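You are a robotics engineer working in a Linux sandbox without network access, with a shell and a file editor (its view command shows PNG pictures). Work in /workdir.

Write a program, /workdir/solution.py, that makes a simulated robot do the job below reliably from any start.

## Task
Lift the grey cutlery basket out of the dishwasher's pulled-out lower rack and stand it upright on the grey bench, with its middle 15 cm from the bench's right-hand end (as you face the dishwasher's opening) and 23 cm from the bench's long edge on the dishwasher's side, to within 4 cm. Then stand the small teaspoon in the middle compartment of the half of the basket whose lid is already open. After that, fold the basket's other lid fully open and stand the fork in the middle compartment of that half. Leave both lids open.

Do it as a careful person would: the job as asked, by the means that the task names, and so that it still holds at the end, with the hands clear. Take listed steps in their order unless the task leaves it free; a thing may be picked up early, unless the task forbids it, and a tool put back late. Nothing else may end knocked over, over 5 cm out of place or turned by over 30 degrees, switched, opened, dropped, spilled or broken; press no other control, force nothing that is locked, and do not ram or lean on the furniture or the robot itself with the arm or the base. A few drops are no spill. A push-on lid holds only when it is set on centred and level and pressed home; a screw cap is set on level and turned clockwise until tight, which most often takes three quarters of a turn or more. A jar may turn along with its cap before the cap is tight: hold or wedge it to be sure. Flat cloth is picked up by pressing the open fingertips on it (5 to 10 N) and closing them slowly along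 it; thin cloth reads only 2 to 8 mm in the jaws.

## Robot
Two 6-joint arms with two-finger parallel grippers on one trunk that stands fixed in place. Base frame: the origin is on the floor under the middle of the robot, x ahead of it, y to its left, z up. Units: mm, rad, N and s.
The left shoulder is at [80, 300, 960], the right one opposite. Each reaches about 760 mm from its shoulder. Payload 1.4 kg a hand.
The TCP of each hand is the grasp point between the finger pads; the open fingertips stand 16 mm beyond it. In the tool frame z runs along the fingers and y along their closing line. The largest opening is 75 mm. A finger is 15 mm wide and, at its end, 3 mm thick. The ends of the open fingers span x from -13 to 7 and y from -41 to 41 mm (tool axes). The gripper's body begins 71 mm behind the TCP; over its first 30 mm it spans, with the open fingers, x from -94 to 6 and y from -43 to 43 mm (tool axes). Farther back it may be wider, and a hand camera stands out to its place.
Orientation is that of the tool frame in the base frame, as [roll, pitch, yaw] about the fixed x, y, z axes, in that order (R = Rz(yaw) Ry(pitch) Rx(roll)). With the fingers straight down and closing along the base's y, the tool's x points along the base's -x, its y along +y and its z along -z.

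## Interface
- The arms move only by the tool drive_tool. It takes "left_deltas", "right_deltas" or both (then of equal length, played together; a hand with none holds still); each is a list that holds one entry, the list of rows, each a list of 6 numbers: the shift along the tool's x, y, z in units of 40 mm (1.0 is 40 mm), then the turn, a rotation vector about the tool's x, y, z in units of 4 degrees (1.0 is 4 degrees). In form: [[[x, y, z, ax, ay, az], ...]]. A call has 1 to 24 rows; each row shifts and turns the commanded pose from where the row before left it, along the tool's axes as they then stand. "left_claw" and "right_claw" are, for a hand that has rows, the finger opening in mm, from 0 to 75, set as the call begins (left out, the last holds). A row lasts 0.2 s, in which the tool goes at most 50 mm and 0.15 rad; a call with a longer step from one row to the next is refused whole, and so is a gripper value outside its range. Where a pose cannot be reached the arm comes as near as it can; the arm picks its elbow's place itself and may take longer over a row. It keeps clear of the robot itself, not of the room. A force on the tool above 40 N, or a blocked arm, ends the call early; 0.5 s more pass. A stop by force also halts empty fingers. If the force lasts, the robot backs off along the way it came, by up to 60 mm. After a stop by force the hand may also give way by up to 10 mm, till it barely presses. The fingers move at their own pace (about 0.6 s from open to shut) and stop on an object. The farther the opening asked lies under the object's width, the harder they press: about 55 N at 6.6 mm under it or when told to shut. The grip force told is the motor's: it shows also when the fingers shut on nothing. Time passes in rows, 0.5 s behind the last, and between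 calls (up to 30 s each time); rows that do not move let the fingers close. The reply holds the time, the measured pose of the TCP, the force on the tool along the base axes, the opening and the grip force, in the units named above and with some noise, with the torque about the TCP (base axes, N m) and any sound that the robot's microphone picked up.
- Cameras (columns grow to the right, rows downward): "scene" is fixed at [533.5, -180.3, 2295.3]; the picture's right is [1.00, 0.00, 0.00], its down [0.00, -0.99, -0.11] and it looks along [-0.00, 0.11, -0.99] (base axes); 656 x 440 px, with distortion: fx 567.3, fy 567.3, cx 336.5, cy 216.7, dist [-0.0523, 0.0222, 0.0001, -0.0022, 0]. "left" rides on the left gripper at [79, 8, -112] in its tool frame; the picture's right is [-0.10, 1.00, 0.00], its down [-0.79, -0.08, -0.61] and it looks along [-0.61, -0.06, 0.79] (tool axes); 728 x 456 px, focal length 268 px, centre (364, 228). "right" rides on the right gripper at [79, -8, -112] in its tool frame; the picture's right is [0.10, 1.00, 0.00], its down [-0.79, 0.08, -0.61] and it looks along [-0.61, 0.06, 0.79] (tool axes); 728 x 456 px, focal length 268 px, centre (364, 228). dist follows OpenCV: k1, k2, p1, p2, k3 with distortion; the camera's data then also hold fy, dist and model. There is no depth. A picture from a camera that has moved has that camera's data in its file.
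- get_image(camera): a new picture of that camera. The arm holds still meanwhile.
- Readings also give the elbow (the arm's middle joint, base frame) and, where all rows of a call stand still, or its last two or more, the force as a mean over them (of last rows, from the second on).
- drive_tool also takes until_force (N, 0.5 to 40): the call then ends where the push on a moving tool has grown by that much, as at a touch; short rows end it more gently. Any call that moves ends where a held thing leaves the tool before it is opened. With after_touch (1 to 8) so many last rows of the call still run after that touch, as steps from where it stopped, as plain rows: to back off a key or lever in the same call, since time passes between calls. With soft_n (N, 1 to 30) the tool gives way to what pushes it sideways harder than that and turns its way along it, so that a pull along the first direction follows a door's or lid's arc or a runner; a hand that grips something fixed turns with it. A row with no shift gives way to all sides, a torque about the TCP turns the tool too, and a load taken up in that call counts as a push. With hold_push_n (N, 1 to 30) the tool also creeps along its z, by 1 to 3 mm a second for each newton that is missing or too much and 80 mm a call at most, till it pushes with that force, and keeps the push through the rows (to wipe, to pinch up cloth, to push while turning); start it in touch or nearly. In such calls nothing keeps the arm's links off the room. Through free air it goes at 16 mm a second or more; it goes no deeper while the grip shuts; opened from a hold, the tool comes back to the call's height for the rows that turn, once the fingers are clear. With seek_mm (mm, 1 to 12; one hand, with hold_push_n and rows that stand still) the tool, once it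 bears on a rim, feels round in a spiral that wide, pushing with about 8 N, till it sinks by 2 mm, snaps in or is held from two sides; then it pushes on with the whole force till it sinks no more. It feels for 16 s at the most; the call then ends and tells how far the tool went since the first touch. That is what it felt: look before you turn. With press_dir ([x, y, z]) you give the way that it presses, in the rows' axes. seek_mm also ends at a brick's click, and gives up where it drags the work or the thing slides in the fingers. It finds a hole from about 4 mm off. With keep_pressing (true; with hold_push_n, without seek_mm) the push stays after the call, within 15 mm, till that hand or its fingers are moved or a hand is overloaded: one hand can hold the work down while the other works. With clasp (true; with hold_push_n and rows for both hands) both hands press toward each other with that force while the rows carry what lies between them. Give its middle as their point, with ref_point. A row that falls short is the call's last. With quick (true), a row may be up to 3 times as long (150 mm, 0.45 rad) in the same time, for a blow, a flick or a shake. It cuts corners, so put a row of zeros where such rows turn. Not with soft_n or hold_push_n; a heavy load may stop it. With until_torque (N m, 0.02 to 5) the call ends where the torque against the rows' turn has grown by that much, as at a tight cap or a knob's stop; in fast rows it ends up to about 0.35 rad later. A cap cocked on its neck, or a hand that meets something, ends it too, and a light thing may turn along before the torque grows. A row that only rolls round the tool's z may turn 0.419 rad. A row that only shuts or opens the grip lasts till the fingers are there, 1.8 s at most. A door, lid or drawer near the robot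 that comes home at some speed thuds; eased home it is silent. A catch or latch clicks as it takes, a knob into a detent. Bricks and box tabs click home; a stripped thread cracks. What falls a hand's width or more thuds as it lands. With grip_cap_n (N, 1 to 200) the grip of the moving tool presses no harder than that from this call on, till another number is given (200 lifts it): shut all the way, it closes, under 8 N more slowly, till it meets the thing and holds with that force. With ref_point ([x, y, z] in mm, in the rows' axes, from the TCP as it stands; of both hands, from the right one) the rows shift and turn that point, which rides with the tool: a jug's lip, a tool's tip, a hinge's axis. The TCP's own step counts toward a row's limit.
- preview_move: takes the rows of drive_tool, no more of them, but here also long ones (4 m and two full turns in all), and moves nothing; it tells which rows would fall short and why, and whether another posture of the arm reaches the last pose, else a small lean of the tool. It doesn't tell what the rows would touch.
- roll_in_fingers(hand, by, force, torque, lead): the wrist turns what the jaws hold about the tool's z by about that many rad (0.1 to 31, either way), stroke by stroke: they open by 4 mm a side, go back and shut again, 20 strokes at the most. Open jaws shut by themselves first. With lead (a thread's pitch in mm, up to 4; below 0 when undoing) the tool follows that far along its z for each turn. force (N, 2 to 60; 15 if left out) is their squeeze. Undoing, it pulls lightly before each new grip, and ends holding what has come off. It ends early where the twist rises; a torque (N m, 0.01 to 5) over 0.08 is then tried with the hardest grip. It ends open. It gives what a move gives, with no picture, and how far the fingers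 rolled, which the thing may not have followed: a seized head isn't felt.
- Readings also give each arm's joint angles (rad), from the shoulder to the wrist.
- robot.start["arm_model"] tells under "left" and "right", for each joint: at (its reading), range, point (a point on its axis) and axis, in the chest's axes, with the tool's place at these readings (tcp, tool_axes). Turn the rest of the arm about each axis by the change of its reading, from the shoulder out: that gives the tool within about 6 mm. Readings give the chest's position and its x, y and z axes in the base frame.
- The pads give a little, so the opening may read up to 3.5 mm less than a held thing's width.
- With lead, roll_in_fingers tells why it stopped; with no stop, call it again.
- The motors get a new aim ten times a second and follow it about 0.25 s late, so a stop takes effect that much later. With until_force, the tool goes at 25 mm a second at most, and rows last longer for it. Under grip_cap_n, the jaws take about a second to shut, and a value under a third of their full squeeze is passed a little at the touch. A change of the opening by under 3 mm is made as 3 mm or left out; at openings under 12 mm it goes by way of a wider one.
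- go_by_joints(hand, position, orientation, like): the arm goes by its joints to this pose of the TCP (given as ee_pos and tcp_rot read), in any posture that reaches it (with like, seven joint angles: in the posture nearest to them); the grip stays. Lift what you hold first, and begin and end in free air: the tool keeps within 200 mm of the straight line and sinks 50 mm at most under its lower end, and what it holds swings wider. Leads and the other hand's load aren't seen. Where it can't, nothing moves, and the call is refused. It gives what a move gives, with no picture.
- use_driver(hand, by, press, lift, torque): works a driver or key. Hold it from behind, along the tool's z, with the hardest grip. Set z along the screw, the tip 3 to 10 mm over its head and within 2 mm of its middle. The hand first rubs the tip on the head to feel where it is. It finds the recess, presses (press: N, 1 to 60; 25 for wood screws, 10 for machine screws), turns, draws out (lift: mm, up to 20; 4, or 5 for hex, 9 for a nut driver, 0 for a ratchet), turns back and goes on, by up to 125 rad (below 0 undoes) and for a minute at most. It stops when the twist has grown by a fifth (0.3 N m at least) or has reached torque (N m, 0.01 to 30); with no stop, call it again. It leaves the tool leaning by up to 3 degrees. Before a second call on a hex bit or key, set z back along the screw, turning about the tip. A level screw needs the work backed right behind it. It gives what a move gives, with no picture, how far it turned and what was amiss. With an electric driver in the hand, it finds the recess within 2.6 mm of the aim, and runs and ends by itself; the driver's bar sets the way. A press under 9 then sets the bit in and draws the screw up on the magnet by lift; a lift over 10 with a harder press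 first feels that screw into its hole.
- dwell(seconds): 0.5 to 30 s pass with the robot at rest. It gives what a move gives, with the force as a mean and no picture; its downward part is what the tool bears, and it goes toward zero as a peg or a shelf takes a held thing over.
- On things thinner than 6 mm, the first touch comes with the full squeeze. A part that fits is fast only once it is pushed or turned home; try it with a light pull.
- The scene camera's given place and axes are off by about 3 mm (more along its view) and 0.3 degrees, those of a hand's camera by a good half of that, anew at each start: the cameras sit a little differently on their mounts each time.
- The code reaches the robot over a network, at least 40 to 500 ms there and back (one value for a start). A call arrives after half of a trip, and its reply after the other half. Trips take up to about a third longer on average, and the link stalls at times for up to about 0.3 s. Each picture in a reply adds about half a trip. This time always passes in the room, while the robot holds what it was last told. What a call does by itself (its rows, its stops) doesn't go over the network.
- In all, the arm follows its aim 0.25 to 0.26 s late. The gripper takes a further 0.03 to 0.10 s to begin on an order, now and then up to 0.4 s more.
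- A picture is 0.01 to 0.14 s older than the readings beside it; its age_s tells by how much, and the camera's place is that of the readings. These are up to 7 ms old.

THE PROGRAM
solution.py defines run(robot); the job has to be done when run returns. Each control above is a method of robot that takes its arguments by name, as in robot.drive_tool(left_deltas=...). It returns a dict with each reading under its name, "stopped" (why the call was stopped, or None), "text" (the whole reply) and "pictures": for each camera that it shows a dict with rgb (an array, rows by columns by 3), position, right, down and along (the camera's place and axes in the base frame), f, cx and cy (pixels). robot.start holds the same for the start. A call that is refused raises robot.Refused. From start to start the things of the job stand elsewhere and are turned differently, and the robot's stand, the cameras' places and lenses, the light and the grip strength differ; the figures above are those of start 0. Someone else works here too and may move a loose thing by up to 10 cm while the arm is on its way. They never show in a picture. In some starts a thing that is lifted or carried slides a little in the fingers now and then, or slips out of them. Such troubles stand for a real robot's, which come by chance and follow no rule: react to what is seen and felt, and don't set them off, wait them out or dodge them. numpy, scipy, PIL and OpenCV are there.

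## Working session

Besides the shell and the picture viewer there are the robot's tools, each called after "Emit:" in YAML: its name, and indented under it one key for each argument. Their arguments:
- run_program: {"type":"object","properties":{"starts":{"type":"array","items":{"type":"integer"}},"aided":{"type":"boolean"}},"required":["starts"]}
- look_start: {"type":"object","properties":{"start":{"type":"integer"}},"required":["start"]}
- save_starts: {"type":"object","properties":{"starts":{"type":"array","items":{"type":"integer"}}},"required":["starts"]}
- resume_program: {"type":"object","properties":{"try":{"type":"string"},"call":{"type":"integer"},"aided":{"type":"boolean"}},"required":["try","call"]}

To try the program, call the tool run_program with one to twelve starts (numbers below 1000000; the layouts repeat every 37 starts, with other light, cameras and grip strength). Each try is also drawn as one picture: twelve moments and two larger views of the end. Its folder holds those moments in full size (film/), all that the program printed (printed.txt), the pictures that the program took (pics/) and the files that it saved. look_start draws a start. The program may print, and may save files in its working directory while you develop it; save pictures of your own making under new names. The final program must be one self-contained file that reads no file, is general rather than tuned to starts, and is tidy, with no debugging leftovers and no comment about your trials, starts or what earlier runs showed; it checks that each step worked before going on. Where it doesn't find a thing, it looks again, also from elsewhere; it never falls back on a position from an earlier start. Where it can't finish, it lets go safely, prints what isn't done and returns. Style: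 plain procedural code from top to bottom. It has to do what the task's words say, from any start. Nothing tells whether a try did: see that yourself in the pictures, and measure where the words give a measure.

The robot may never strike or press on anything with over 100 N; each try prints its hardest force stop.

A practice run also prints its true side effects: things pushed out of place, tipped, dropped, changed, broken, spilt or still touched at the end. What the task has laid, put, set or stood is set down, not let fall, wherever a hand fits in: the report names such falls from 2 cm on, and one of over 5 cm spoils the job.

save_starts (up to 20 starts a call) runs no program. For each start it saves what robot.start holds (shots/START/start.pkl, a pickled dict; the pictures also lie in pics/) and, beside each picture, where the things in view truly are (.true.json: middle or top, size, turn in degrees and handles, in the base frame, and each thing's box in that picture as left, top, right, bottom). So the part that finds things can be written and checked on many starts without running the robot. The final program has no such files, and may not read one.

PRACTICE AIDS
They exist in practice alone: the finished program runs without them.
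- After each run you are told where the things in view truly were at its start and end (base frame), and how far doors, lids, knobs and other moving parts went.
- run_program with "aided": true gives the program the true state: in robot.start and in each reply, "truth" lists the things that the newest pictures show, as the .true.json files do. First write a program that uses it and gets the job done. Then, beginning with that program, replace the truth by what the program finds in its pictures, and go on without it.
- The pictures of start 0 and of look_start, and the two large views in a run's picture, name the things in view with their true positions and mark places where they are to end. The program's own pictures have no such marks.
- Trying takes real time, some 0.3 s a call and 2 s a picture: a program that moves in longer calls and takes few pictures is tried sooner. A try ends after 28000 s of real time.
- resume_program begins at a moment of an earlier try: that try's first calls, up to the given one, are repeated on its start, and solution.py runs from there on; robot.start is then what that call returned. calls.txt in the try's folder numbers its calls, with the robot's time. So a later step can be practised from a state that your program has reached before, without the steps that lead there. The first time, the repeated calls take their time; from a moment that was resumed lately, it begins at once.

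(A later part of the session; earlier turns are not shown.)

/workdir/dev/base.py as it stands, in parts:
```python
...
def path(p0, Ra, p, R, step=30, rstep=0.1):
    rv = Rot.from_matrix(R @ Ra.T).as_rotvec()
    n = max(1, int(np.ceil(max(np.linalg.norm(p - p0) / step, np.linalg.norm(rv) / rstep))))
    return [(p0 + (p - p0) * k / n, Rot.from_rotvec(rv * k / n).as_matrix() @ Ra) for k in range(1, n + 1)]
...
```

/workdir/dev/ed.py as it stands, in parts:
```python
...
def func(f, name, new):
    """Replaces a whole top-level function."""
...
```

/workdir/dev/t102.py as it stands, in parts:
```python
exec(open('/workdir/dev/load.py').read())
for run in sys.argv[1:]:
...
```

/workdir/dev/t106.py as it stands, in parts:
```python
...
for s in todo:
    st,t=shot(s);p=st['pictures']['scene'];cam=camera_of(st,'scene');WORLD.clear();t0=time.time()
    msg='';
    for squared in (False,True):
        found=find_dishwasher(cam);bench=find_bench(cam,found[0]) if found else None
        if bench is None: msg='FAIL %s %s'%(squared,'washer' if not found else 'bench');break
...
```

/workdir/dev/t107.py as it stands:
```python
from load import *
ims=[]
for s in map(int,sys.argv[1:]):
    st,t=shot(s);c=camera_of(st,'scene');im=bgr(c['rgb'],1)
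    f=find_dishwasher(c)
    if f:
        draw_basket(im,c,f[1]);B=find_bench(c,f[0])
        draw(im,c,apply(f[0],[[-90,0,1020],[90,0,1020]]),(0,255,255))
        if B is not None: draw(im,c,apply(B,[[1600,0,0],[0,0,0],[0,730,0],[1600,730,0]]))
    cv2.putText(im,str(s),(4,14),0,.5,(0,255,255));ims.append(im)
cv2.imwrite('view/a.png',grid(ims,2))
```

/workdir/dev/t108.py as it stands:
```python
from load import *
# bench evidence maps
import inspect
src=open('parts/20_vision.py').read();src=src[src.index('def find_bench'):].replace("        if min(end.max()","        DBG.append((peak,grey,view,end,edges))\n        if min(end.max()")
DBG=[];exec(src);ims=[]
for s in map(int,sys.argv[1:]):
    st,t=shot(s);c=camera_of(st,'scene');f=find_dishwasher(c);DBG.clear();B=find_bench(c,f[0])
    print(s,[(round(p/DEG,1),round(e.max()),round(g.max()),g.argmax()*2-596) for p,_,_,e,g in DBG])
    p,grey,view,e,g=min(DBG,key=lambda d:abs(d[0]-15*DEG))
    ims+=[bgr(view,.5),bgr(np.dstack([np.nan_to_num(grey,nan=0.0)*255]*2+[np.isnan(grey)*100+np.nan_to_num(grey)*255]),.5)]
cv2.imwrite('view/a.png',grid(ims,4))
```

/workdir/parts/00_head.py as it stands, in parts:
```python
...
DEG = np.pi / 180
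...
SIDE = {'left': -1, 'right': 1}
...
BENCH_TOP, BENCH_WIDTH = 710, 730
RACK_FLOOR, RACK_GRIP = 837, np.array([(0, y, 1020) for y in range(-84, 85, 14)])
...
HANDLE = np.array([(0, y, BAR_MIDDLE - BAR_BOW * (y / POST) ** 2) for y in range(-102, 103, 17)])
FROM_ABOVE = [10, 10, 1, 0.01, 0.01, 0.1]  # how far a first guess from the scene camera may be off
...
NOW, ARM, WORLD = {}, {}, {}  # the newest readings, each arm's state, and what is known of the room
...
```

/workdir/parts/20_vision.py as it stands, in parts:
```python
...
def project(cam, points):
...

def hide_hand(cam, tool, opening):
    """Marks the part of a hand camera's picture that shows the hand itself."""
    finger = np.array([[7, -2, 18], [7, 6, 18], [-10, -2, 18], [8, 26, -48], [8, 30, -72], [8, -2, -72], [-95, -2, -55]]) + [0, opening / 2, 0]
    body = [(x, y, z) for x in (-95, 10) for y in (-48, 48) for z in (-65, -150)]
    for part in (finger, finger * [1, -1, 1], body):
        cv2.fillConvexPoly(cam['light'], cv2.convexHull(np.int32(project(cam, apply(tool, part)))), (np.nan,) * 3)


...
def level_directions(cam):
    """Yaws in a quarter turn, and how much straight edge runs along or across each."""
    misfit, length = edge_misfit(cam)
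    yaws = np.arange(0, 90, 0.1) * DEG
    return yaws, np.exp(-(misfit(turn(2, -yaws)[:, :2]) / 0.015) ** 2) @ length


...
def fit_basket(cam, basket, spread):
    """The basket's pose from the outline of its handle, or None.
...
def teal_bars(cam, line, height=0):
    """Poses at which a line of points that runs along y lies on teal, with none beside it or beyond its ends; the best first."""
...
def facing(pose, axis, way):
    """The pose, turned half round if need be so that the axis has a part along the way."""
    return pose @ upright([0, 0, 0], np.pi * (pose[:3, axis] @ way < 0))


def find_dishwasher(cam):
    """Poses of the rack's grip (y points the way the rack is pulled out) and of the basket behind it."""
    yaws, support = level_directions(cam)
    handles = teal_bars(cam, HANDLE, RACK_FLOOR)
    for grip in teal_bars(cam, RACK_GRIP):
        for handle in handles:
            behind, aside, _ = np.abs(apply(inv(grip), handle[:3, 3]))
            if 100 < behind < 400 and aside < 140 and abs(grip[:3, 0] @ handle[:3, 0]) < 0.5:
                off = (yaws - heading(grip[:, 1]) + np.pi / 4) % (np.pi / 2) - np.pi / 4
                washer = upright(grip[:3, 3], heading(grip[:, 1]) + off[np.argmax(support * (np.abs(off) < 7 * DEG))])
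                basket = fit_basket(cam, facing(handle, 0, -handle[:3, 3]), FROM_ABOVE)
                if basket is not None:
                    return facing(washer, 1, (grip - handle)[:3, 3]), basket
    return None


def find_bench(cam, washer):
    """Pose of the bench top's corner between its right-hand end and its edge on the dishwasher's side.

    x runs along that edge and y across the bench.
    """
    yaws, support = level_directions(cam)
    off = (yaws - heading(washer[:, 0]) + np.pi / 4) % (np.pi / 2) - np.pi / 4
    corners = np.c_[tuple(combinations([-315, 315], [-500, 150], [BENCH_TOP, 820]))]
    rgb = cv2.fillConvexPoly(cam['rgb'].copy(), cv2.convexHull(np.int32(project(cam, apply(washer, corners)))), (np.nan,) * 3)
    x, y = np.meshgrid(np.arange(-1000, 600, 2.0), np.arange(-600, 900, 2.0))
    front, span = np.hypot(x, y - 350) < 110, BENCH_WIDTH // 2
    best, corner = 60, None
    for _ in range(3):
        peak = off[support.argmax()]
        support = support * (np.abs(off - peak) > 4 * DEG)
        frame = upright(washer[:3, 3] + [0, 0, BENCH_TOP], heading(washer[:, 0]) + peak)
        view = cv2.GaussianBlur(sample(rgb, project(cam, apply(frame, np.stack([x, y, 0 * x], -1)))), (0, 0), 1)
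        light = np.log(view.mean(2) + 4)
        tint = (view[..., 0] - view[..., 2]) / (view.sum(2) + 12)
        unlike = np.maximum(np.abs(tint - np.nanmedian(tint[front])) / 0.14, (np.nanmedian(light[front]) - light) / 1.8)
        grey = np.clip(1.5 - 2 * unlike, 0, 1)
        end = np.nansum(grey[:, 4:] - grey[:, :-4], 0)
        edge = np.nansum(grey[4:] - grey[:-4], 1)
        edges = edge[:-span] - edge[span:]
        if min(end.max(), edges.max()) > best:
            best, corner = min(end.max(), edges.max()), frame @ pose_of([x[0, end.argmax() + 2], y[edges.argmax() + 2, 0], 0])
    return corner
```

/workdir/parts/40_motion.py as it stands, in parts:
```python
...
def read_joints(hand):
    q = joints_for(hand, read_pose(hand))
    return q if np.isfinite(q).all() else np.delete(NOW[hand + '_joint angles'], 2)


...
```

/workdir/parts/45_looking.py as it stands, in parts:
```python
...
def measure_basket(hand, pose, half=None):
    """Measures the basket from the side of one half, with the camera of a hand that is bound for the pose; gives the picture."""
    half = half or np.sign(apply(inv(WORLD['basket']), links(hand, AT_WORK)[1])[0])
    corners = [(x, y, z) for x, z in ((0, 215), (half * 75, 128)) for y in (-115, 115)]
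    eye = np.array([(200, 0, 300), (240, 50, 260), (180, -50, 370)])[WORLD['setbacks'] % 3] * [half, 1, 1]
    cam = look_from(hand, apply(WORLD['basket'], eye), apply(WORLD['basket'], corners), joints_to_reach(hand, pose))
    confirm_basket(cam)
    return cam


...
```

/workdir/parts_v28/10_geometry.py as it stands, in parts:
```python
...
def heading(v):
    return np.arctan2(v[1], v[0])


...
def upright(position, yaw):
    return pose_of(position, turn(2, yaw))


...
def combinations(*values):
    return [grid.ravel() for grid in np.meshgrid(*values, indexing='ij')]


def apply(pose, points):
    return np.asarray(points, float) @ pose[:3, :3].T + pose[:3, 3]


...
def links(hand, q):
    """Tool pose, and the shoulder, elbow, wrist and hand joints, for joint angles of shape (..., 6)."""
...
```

View /workdir/view/a.png

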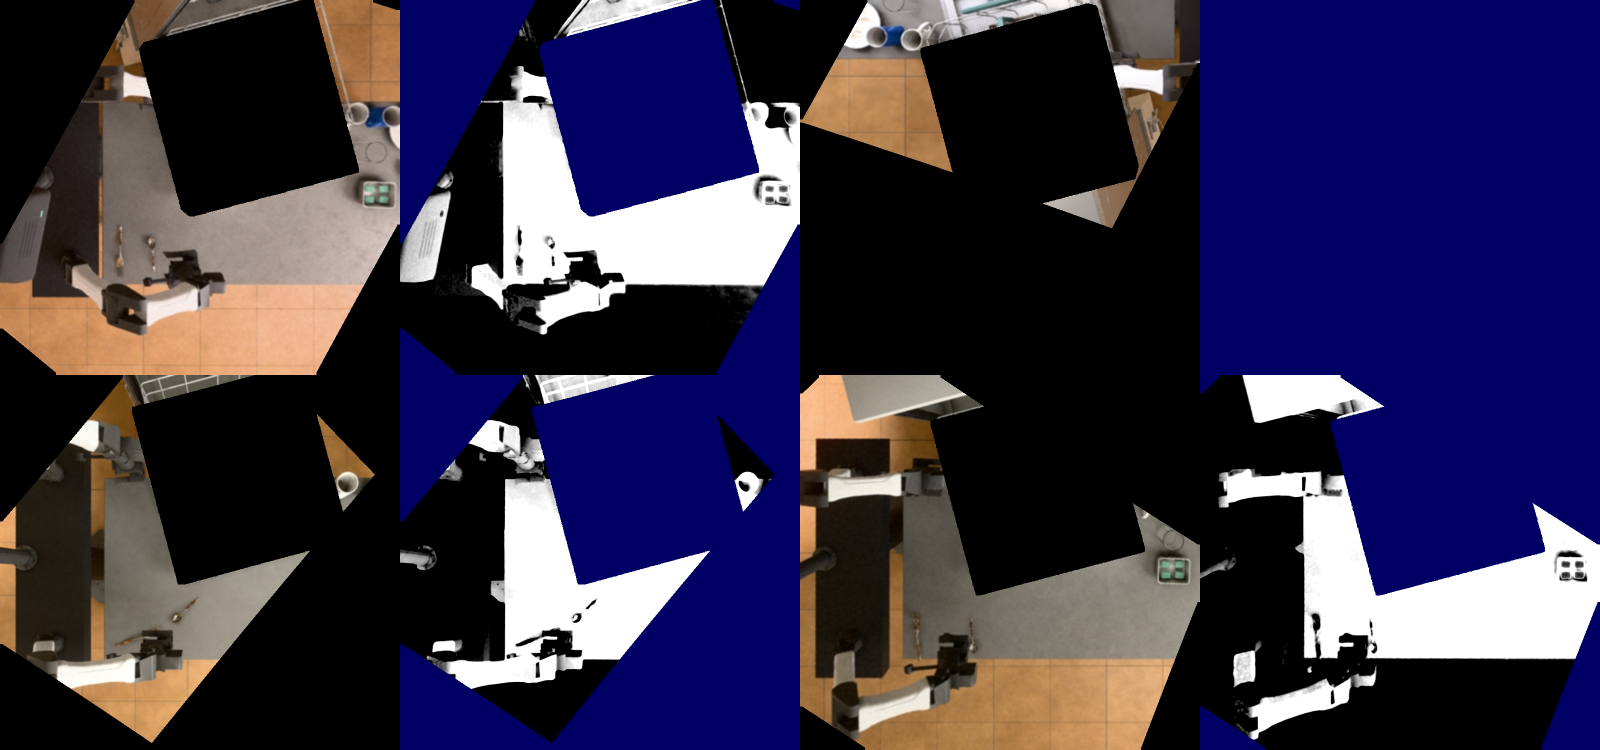

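```bash
cd /workdir && export OMP_NUM_THREADS=1 OPENBLAS_NUM_THREADS=1; cat > /tmp/e.py <<'E'
import sys;sys.path.insert(0,'/workdir/dev');from ed import *
func('20','find_dishwasher','''def find_dishwasher(cam):
    """Poses of the lower rack's grip (y points the way the rack is pulled out) and of the basket behind it."""
    yaws, support = level_directions(cam)
    grips = teal_bars(cam, RACK_GRIP)
    for handle in teal_bars(cam, HANDLE, RACK_FLOOR):
        for grip in sorted(grips, key=lambda grip: norm((grip - handle)[:2, 3])):
            behind, aside, _ = np.abs(apply(inv(grip), handle[:3, 3]))
            if 100 < behind < 300 and aside < 140 and abs(grip[:3, 0] @ handle[:3, 0]) < 0.5:
                off = (yaws - heading(grip[:, 1]) + np.pi / 4) % (np.pi / 2) - np.pi / 4
                washer = upright(grip[:3, 3], heading(grip[:, 1]) + off[np.argmax(support * (np.abs(off) < 7 * DEG))])
                basket = fit_basket(cam, facing(handle, 0, -handle[:3, 3]), FROM_ABOVE)
                if basket is not None:
                    return facing(washer, 1, (grip - handle)[:3, 3]), basket
    return None
''')
sub('20',"edge = np.nansum(grey[4:] - grey[:-4], 1)","edge = np.nansum((grey[4:] - grey[:-4])[:, end.argmax():], 1)")
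E
python3 /tmp/e.py;  (python3 dev/t106.py a > /tmp/sa.txt 2>&1 &); python3 dev/t106.py b > /tmp/sb.txt 2>&1; sleep 8; cat /tmp/sa.txt /tmp/sb.txt | sort -n > /tmp/s.txt; wc -l /tmp/s.txt; grep -E "FAIL|BAD|Error" /tmp/s.txt; grep -E "^(46|1078|33|34) " /tmp/s.txt
```

```text
137 /tmp/s.txt
1002 3 [ 137. -147. 1884.] 567 BAD basket [ 0.2 -0.2] yaw 0.3 goal [ 8.  -9.9] rel [ 7.8 -9.7] benchyaw -0.1 washer [ 31.9 159. ] -0.1 1.4s
1078 5 [ 647.   72. 1984.] 567 BAD basket [4.4 3.4] yaw -0.0 goal [ 9.  92.5] rel [ 4.6 89.1] benchyaw 0.1 washer [ 33.5 165.5] 0.1 1.6s
33 33 [ 125. -202. 2253.] 567 basket [ 5.8 -1.4] yaw 0.3 goal [6.4 1.1] rel [0.6 2.5] benchyaw 0.1 washer [ 37.  165.1] 0.2 1.3s
34 34 [ 172. -175. 2230.] 567 basket [2.3 0.5] yaw 0.2 goal [2.4 2.9] rel [0.1 2.4] benchyaw 0.0 washer [ 34.7 165.5] 0.1 1.4s
46 9 [ 611.  645. 1796.] 397 basket [0.5 0.5] yaw -0.0 goal [ 8.3 -0.9] rel [ 7.8 -1.5] benchyaw 0.0 washer [ 31.2 162.7] 0.2 1.6s
1078 5 [ 647.   72. 1984.] 567 BAD basket [4.4 3.4] yaw -0.0 goal [ 9.  92.5] rel [ 4.6 89.1] benchyaw 0.1 washer [ 33.5 165.5] 0.1 1.6s
```

Emit:
save_starts:
  starts: [1100,1101,1102,1103,1104,1105,1106,1107,1108,1109,1110,1111,1112,1113,1114,1115,1116,1117,1118,1119]

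```text
shots/1100: start.pkl, pics/000_scene.true.json, pics/000_right.true.json, pics/000_left.true.json
shots/1101: start.pkl, pics/000_scene.true.json, pics/000_right.true.json, pics/000_left.true.json
shots/1102: start.pkl, pics/000_scene.true.json, pics/000_right.true.json, pics/000_left.true.json
shots/1103: start.pkl, pics/000_scene.true.json, pics/000_right.true.json, pics/000_left.true.json
shots/1104: start.pkl, pics/000_scene.true.json, pics/000_right.true.json, pics/000_left.true.json
shots/1105: start.pkl, pics/000_scene.true.json, pics/000_right.true.json, pics/000_left.true.json
shots/1106: start.pkl, pics/000_scene.true.json, pics/000_right.true.json, pics/000_left.true.json
shots/1107: start.pkl, pics/000_scene.true.json, pics/000_right.true.json, pics/000_left.true.json
shots/1108: start.pkl, pics/000_scene.true.json, pics/000_right.true.json, pics/000_left.true.json
shots/1109: start.pkl, pics/000_scene.true.json, pics/000_right.true.json, pics/000_left.true.json
shots/1110: start.pkl, pics/000_scene.true.json, pics/000_right.true.json, pics/000_left.true.json
shots/1111: start.pkl, pics/000_scene.true.json, pics/000_right.true.json, pics/000_left.true.json
shots/1112: start.pkl, pics/000_scene.true.json, pics/000_right.true.json, pics/000_left.true.json
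shots/1113: start.pkl, pics/000_scene.true.json, pics/000_right.true.json, pics/000_left.true.json
shots/1114: start.pkl, pics/000_scene.true.json, pics/000_right.true.json, pics/000_left.true.json
shots/1115: start.pkl, pics/000_scene.true.json, pics/000_right.true.json, pics/000_left.true.json
shots/1116: start.pkl, pics/000_scene.true.json, pics/000_right.true.json, pics/000_left.true.json
shots/1117: start.pkl, pics/000_scene.true.json, pics/000_right.true.json, pics/000_left.true.json
shots/1118: start.pkl, pics/000_scene.true.json, pics/000_right.true.json, pics/000_left.true.json
shots/1119: start.pkl, pics/000_scene.true.json, pics/000_right.true.json, pics/000_left.true.json
```

Emit:
save_starts:
  starts: [1120,1121,1122,1123,1124,1125,1126,1127,1128,1129,1130,1131,1132,1133,1134,1135,1136,1137,1138,1139]

```text
shots/1120: start.pkl, pics/000_scene.true.json, pics/000_right.true.json, pics/000_left.true.json
shots/1121: start.pkl, pics/000_scene.true.json, pics/000_right.true.json, pics/000_left.true.json
shots/1122: start.pkl, pics/000_scene.true.json, pics/000_right.true.json, pics/000_left.true.json
shots/1123: start.pkl, pics/000_scene.true.json, pics/000_right.true.json, pics/000_left.true.json
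shots/1124: start.pkl, pics/000_scene.true.json, pics/000_right.true.json, pics/000_left.true.json
shots/1125: start.pkl, pics/000_scene.true.json, pics/000_right.true.json, pics/000_left.true.json
shots/1126: start.pkl, pics/000_scene.true.json, pics/000_right.true.json, pics/000_left.true.json
shots/1127: start.pkl, pics/000_scene.true.json, pics/000_right.true.json, pics/000_left.true.json
shots/1128: start.pkl, pics/000_scene.true.json, pics/000_right.true.json, pics/000_left.true.json
shots/1129: start.pkl, pics/000_scene.true.json, pics/000_right.true.json, pics/000_left.true.json
shots/1130: start.pkl, pics/000_scene.true.json, pics/000_right.true.json, pics/000_left.true.json
shots/1131: start.pkl, pics/000_scene.true.json, pics/000_right.true.json, pics/000_left.true.json
shots/1132: start.pkl, pics/000_scene.true.json, pics/000_right.true.json, pics/000_left.true.json
shots/1133: start.pkl, pics/000_scene.true.json, pics/000_right.true.json, pics/000_left.true.json
shots/1134: start.pkl, pics/000_scene.true.json, pics/000_right.true.json, pics/000_left.true.json
shots/1135: start.pkl, pics/000_scene.true.json, pics/000_right.true.json, pics/000_left.true.json
shots/1136: start.pkl, pics/000_scene.true.json, pics/000_right.true.json, pics/000_left.true.json
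shots/1137: start.pkl, pics/000_scene.true.json, pics/000_right.true.json, pics/000_left.true.json
shots/1138: start.pkl, pics/000_scene.true.json, pics/000_right.true.json, pics/000_left.true.json
shots/1139: start.pkl, pics/000_scene.true.json, pics/000_right.true.json, pics/000_left.true.json
```

Emit:
save_starts:
  starts: [1140,1141,1142,1143,1144,1145,1146,1147,1148,1149,1150,1151,1152,1153,1154,1155,1156,1157,1158,1159]

```text
shots/1140: start.pkl, pics/000_scene.true.json, pics/000_right.true.json, pics/000_left.true.json
shots/1141: start.pkl, pics/000_scene.true.json, pics/000_right.true.json, pics/000_left.true.json
shots/1142: start.pkl, pics/000_scene.true.json, pics/000_right.true.json, pics/000_left.true.json
shots/1143: start.pkl, pics/000_scene.true.json, pics/000_right.true.json, pics/000_left.true.json
shots/1144: start.pkl, pics/000_scene.true.json, pics/000_right.true.json, pics/000_left.true.json
shots/1145: start.pkl, pics/000_scene.true.json, pics/000_right.true.json, pics/000_left.true.json
shots/1146: start.pkl, pics/000_scene.true.json, pics/000_right.true.json, pics/000_left.true.json
shots/1147: start.pkl, pics/000_scene.true.json, pics/000_right.true.json, pics/000_left.true.json
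shots/1148: start.pkl, pics/000_scene.true.json, pics/000_right.true.json, pics/000_left.true.json
shots/1149: start.pkl, pics/000_scene.true.json, pics/000_right.true.json, pics/000_left.true.json
shots/1150: start.pkl, pics/000_scene.true.json, pics/000_right.true.json, pics/000_left.true.json
shots/1151: start.pkl, pics/000_scene.true.json, pics/000_right.true.json, pics/000_left.true.json
shots/1152: start.pkl, pics/000_scene.true.json, pics/000_right.true.json, pics/000_left.true.json
shots/1153: start.pkl, pics/000_scene.true.json, pics/000_right.true.json, pics/000_left.true.json
shots/1154: start.pkl, pics/000_scene.true.json, pics/000_right.true.json, pics/000_left.true.json
shots/1155: start.pkl, pics/000_scene.true.json, pics/000_right.true.json, pics/000_left.true.json
shots/1156: start.pkl, pics/000_scene.true.json, pics/000_right.true.json, pics/000_left.true.json
shots/1157: start.pkl, pics/000_scene.true.json, pics/000_right.true.json, pics/000_left.true.json
shots/1158: start.pkl, pics/000_scene.true.json, pics/000_right.true.json, pics/000_left.true.json
shots/1159: start.pkl, pics/000_scene.true.json, pics/000_right.true.json, pics/000_left.true.json
```

Emit:
save_starts:
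  starts: [1160,1161,1162,1163,1164,1165,1166,1167,1168,1169,1170,1171,1172,1173,1174,1175,1176,1177,1178,1179]

```text
shots/1160: start.pkl, pics/000_scene.true.json, pics/000_right.true.json, pics/000_left.true.json
shots/1161: start.pkl, pics/000_scene.true.json, pics/000_right.true.json, pics/000_left.true.json
shots/1162: start.pkl, pics/000_scene.true.json, pics/000_right.true.json, pics/000_left.true.json
shots/1163: start.pkl, pics/000_scene.true.json, pics/000_right.true.json, pics/000_left.true.json
shots/1164: start.pkl, pics/000_scene.true.json, pics/000_right.true.json, pics/000_left.true.json
shots/1165: start.pkl, pics/000_scene.true.json, pics/000_right.true.json, pics/000_left.true.json
shots/1166: start.pkl, pics/000_scene.true.json, pics/000_right.true.json, pics/000_left.true.json
shots/1167: start.pkl, pics/000_scene.true.json, pics/000_right.true.json, pics/000_left.true.json
shots/1168: start.pkl, pics/000_scene.true.json, pics/000_right.true.json, pics/000_left.true.json
shots/1169: start.pkl, pics/000_scene.true.json, pics/000_right.true.json, pics/000_left.true.json
shots/1170: start.pkl, pics/000_scene.true.json, pics/000_right.true.json, pics/000_left.true.json
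shots/1171: start.pkl, pics/000_scene.true.json, pics/000_right.true.json, pics/000_left.true.json
shots/1172: start.pkl, pics/000_scene.true.json, pics/000_right.true.json, pics/000_left.true.json
shots/1173: start.pkl, pics/000_scene.true.json, pics/000_right.true.json, pics/000_left.true.json
shots/1174: start.pkl, pics/000_scene.true.json, pics/000_right.true.json, pics/000_left.true.json
shots/1175: start.pkl, pics/000_scene.true.json, pics/000_right.true.json, pics/000_left.true.json
shots/1176: start.pkl, pics/000_scene.true.json, pics/000_right.true.json, pics/000_left.true.json
shots/1177: start.pkl, pics/000_scene.true.json, pics/000_right.true.json, pics/000_left.true.json
shots/1178: start.pkl, pics/000_scene.true.json, pics/000_right.true.json, pics/000_left.true.json
shots/1179: start.pkl, pics/000_scene.true.json, pics/000_right.true.json, pics/000_left.true.json
```

Emit:
save_starts:
  starts: [1180,1181,1182,1183,1184,1185,1186,1187,1188,1189,1190,1191,1192,1193,1194,1195,1196,1197,1198,1199]

```text
shots/1180: start.pkl, pics/000_scene.true.json, pics/000_right.true.json, pics/000_left.true.json
shots/1181: start.pkl, pics/000_scene.true.json, pics/000_right.true.json, pics/000_left.true.json
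shots/1182: start.pkl, pics/000_scene.true.json, pics/000_right.true.json, pics/000_left.true.json
shots/1183: start.pkl, pics/000_scene.true.json, pics/000_right.true.json, pics/000_left.true.json
shots/1184: start.pkl, pics/000_scene.true.json, pics/000_right.true.json, pics/000_left.true.json
shots/1185: start.pkl, pics/000_scene.true.json, pics/000_right.true.json, pics/000_left.true.json
shots/1186: start.pkl, pics/000_scene.true.json, pics/000_right.true.json, pics/000_left.true.json
shots/1187: start.pkl, pics/000_scene.true.json, pics/000_right.true.json, pics/000_left.true.json
shots/1188: start.pkl, pics/000_scene.true.json, pics/000_right.true.json, pics/000_left.true.json
shots/1189: start.pkl, pics/000_scene.true.json, pics/000_right.true.json, pics/000_left.true.json
shots/1190: start.pkl, pics/000_scene.true.json, pics/000_right.true.json, pics/000_left.true.json
shots/1191: start.pkl, pics/000_scene.true.json, pics/000_right.true.json, pics/000_left.true.json
shots/1192: start.pkl, pics/000_scene.true.json, pics/000_right.true.json, pics/000_left.true.json
shots/1193: start.pkl, pics/000_scene.true.json, pics/000_right.true.json, pics/000_left.true.json
shots/1194: start.pkl, pics/000_scene.true.json, pics/000_right.true.json, pics/000_left.true.json
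shots/1195: start.pkl, pics/000_scene.true.json, pics/000_right.true.json, pics/000_left.true.json
shots/1196: start.pkl, pics/000_scene.true.json, pics/000_right.true.json, pics/000_left.true.json
shots/1197: start.pkl, pics/000_scene.true.json, pics/000_right.true.json, pics/000_left.true.json
shots/1198: start.pkl, pics/000_scene.true.json, pics/000_right.true.json, pics/000_left.true.json
shots/1199: start.pkl, pics/000_scene.true.json, pics/000_right.true.json, pics/000_left.true.json
```

```bash
cd /workdir && export OMP_NUM_THREADS=1 OPENBLAS_NUM_THREADS=1; cat > /tmp/e.py <<'E'
import sys;sys.path.insert(0,'/workdir/dev');from ed import *
func('20','hide_hand','''def blank(cam, image, points):
    """Fills the image with NaN where the camera sees the body that the points span."""
    cv2.fillConvexPoly(image, cv2.convexHull(np.int32(project(cam, np.reshape(points, (-1, 3))))), (np.nan,) * 3)


def corners(xs, ys, zs):
    return np.transpose(combinations(xs, ys, zs))


def hide_hand(cam, tool, opening):
    """Marks the part of a hand camera's picture that shows the hand itself."""
    finger = np.array([[7, -2, 18], [7, 6, 18], [-10, -2, 18], [8, 26, -48], [8, 30, -72], [8, -2, -72], [-95, -2, -55]]) + [0, opening / 2, 0]
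    for part in (finger, finger * [1, -1, 1], corners([-95, 10], [-48, 48], [-65, -150])):
        blank(cam, cam['light'], apply(tool, part))
''')
sub('20',"""    corners = np.c_[tuple(combinations([-315, 315], [-500, 150], [BENCH_TOP, 820]))]
    rgb = cv2.fillConvexPoly(cam['rgb'].copy(), cv2.convexHull(np.int32(project(cam, apply(washer, corners)))), (np.nan,) * 3)
""","""    rgb = cam['rgb'].copy()
    blank(cam, rgb, apply(washer, corners([-315, 315], [-500, 150], [BENCH_TOP, 820])))
    for hand in SIDE:
        blank(cam, rgb, np.array(links(hand, read_joints(hand))[2:4])[:, None] + corners(*[[-45, 45]] * 3))
""")
sub('45',"""    corners = [(x, y, z) for x, z in ((0, 215), (half * 75, 128)) for y in (-115, 115)]
""","""    points = [(x, y, z) for x, z in ((0, 215), (half * 75, 128)) for y in (-115, 115)]
""")
sub('45',"apply(WORLD['basket'], corners)","apply(WORLD['basket'], points)")
E
python3 /tmp/e.py; sed -i "s/WORLD.clear();t0/WORLD.clear();NOW.update(st);t0/" dev/t106.py; sed -i "s/st,t=shot(s);c=/st,t=shot(s);NOW.update(st);c=/" dev/t107.py dev/t108.py; python3 dev/t106.py a > /tmp/sa.txt 2>&1 & python3 dev/t106.py b > /tmp/sb.txt 2>&1; wait; cat /tmp/sa.txt /tmp/sb.txt | sort -n > /tmp/s.txt; wc -l /tmp/s.txt; grep -E "FAIL|BAD|Error" /tmp/s.txt; grep -E "^(46|1078|33|34) " /tmp/s.txt;  awk '{print $1,$3,$4,$5,$6,$7}' /tmp/s.txt | tr -d '[]' | awk '{ if ($3>250 || $3<-430 || $2>700 || $2<0 || $4<1850) print}'
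```

```text
239 /tmp/s.txt
1002 3 [ 137. -147. 1884.] 567 BAD basket [ 0.2 -0.2] yaw 0.3 goal [ 8.  -9.9] rel [ 7.8 -9.7] benchyaw -0.1 washer [ 31.9 159. ] -0.1 1.6s
1186 2 [ 603.  239. 2278.] 567 BAD basket [7.1 3. ] yaw -0.0 goal [ 563.8 -376.7] rel [ 556.7 -379.7] benchyaw 165.0 washer [ -37.6 -103. ] -180.0 2.0s
33 33 [ 125. -202. 2253.] 567 basket [ 5.8 -1.4] yaw 0.3 goal [6.4 1.1] rel [0.6 2.5] benchyaw 0.1 washer [ 37.  165.1] 0.2 1.7s
34 34 [ 172. -175. 2230.] 567 basket [2.3 0.5] yaw 0.2 goal [2.4 2.9] rel [0.1 2.4] benchyaw 0.0 washer [ 34.7 165.5] 0.1 1.7s
46 9 [ 611.  645. 1796.] 397 basket [0.5 0.5] yaw -0.0 goal [ 8.3 -0.9] rel [ 7.8 -1.5] benchyaw 0.0 washer [ 31.2 162.7] 0.2 1.5s
1078 5 [ 647.   72. 1984.] 567 basket [4.4 3.4] yaw -0.0 goal [9.2 2.5] rel [ 4.7 -0.9] benchyaw 0.1 washer [ 33.5 165.5] 0.1 1.9s
unlike np.maximum(np.abs(tint - np.nanmedian(tintfront)) / 0.14,
/workdir/parts/20_vision.py:259: All-NaN slice encountered  
46  611. 645. 1796. 397
1020  207. -186. 1843. 552
1045  761. -420. 2245. 567
1072  804. -395. 2223. 567
1081  314. 172. 1843. 382
1119  777. -231. 1926. 462
1156  693. 424. 2286. 567
1163  982. 28. 2223. 567
1193  853. -251. 2274. 567
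```

```bash
cd /workdir && ls parts dev runs | head -220 && wc -l parts/*
```

```text
dev:
a1.py
a2.py
a3.py
a4.py
base.py
baskets.pkl
c008.pkl
cams007.pkl
cut.pkl
e1.py
e2.py
e3.py
e4.py
e5.py
ed.py
fake.py
fit007.pkl
hfit.py
kin0.py
load.py
log_tail.py
mk.sh
mont.py
new_standing.py
parts_013
parts_015
parts_016
parts_019
r008.pkl
t1.py
t10.py
t100.py
t101.py
t102.py
t103.py
t104.py
t105.py
t106.py
t107.py
t108.py
t11.py
t12.py
t13.py
t14.py
t15.py
t16.py
t17.py
t18.py
t19.py
t2.py
t20.py
t21.py
t22.py
t23.py
t24.py
t25.py
t26.py
t27.py
t28.py
t29.py
t3.py
t30.py
t31.py
t32.py
t33.py
t34.py
t35.py
t36.py
t37.py
t38.py
t39.py
t4.py
t40.py
t41.py
t42.py
t43.py
t44.py
t45.py
t46.py
t5.py
t50.py
t51.py
t52.py
t53.py
t54.py
t6.py
t60.py
t61.py
t62.py
t63.py
t64.py
t65.py
t66.py
t67.py
t7.py
t70.py
t71.py
t72.py
t73.py
t74.py
t75.py
t76.py
t77.py
t78.py
t79.py
t8.py
t80.py
t81.py
t82.py
t83.py
t84.py
t85.py
t86.py
t87.py
t88.py
t9.py
t90.py
t91.py
t92.py
t93.py
t94.py
t95.py
t96.py
t97.py
tab.py
track_cases.pkl
v1.py
v2.py
v3.py
v4.py
v5.py
v6.py
v7.py
v8.py
v9.py
viz.py
vp.py
x_grip.py
x_grip2.py
x_slide.py

parts:
00_head.py
10_geometry.py
20_vision.py
25_cutlery.py
30_planning.py
40_motion.py
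45_looking.py
50_basket.py
55_lids.py
60_cutlery.py
90_run.py

runs:
003_start0
004_start0
005_start0
006_start0
007_start0
008_start21
009_start21
010_start21
011_start21
012_start1
012_start14
012_start17
012_start26
012_start3
012_start8
013_start21
014_start21
014_start5
015_start21
015_start5
016_start0
016_start12
016_start21
016_start5
017_start0
017_start12
017_start5
018_start0
018_start13
018_start8
019_start13
019_start21
019_start30
020_start53
020_start54
020_start58
020_start62
021_start0
021_start12
021_start17
021_start5
022_start22
023_start22
023_start23
024_start17
024_start23
024_start5
025_start37
025_start42
025_start45
025_start49
025_start51
025_start60
025_start64
025_start91
026_start37
026_start42
026_start45
026_start49
026_start51
026_start53
026_start64
026_start91
027_start37
   55 parts/00_head.py
  124 parts/10_geometry.py
  266 parts/20_vision.py
  101 parts/25_cutlery.py
  185 parts/30_planning.py
  194 parts/40_motion.py
  182 parts/45_looking.py
  228 parts/50_basket.py
   43 parts/55_lids.py
  282 parts/60_cutlery.py
   62 parts/90_run.py
 1722 total
```

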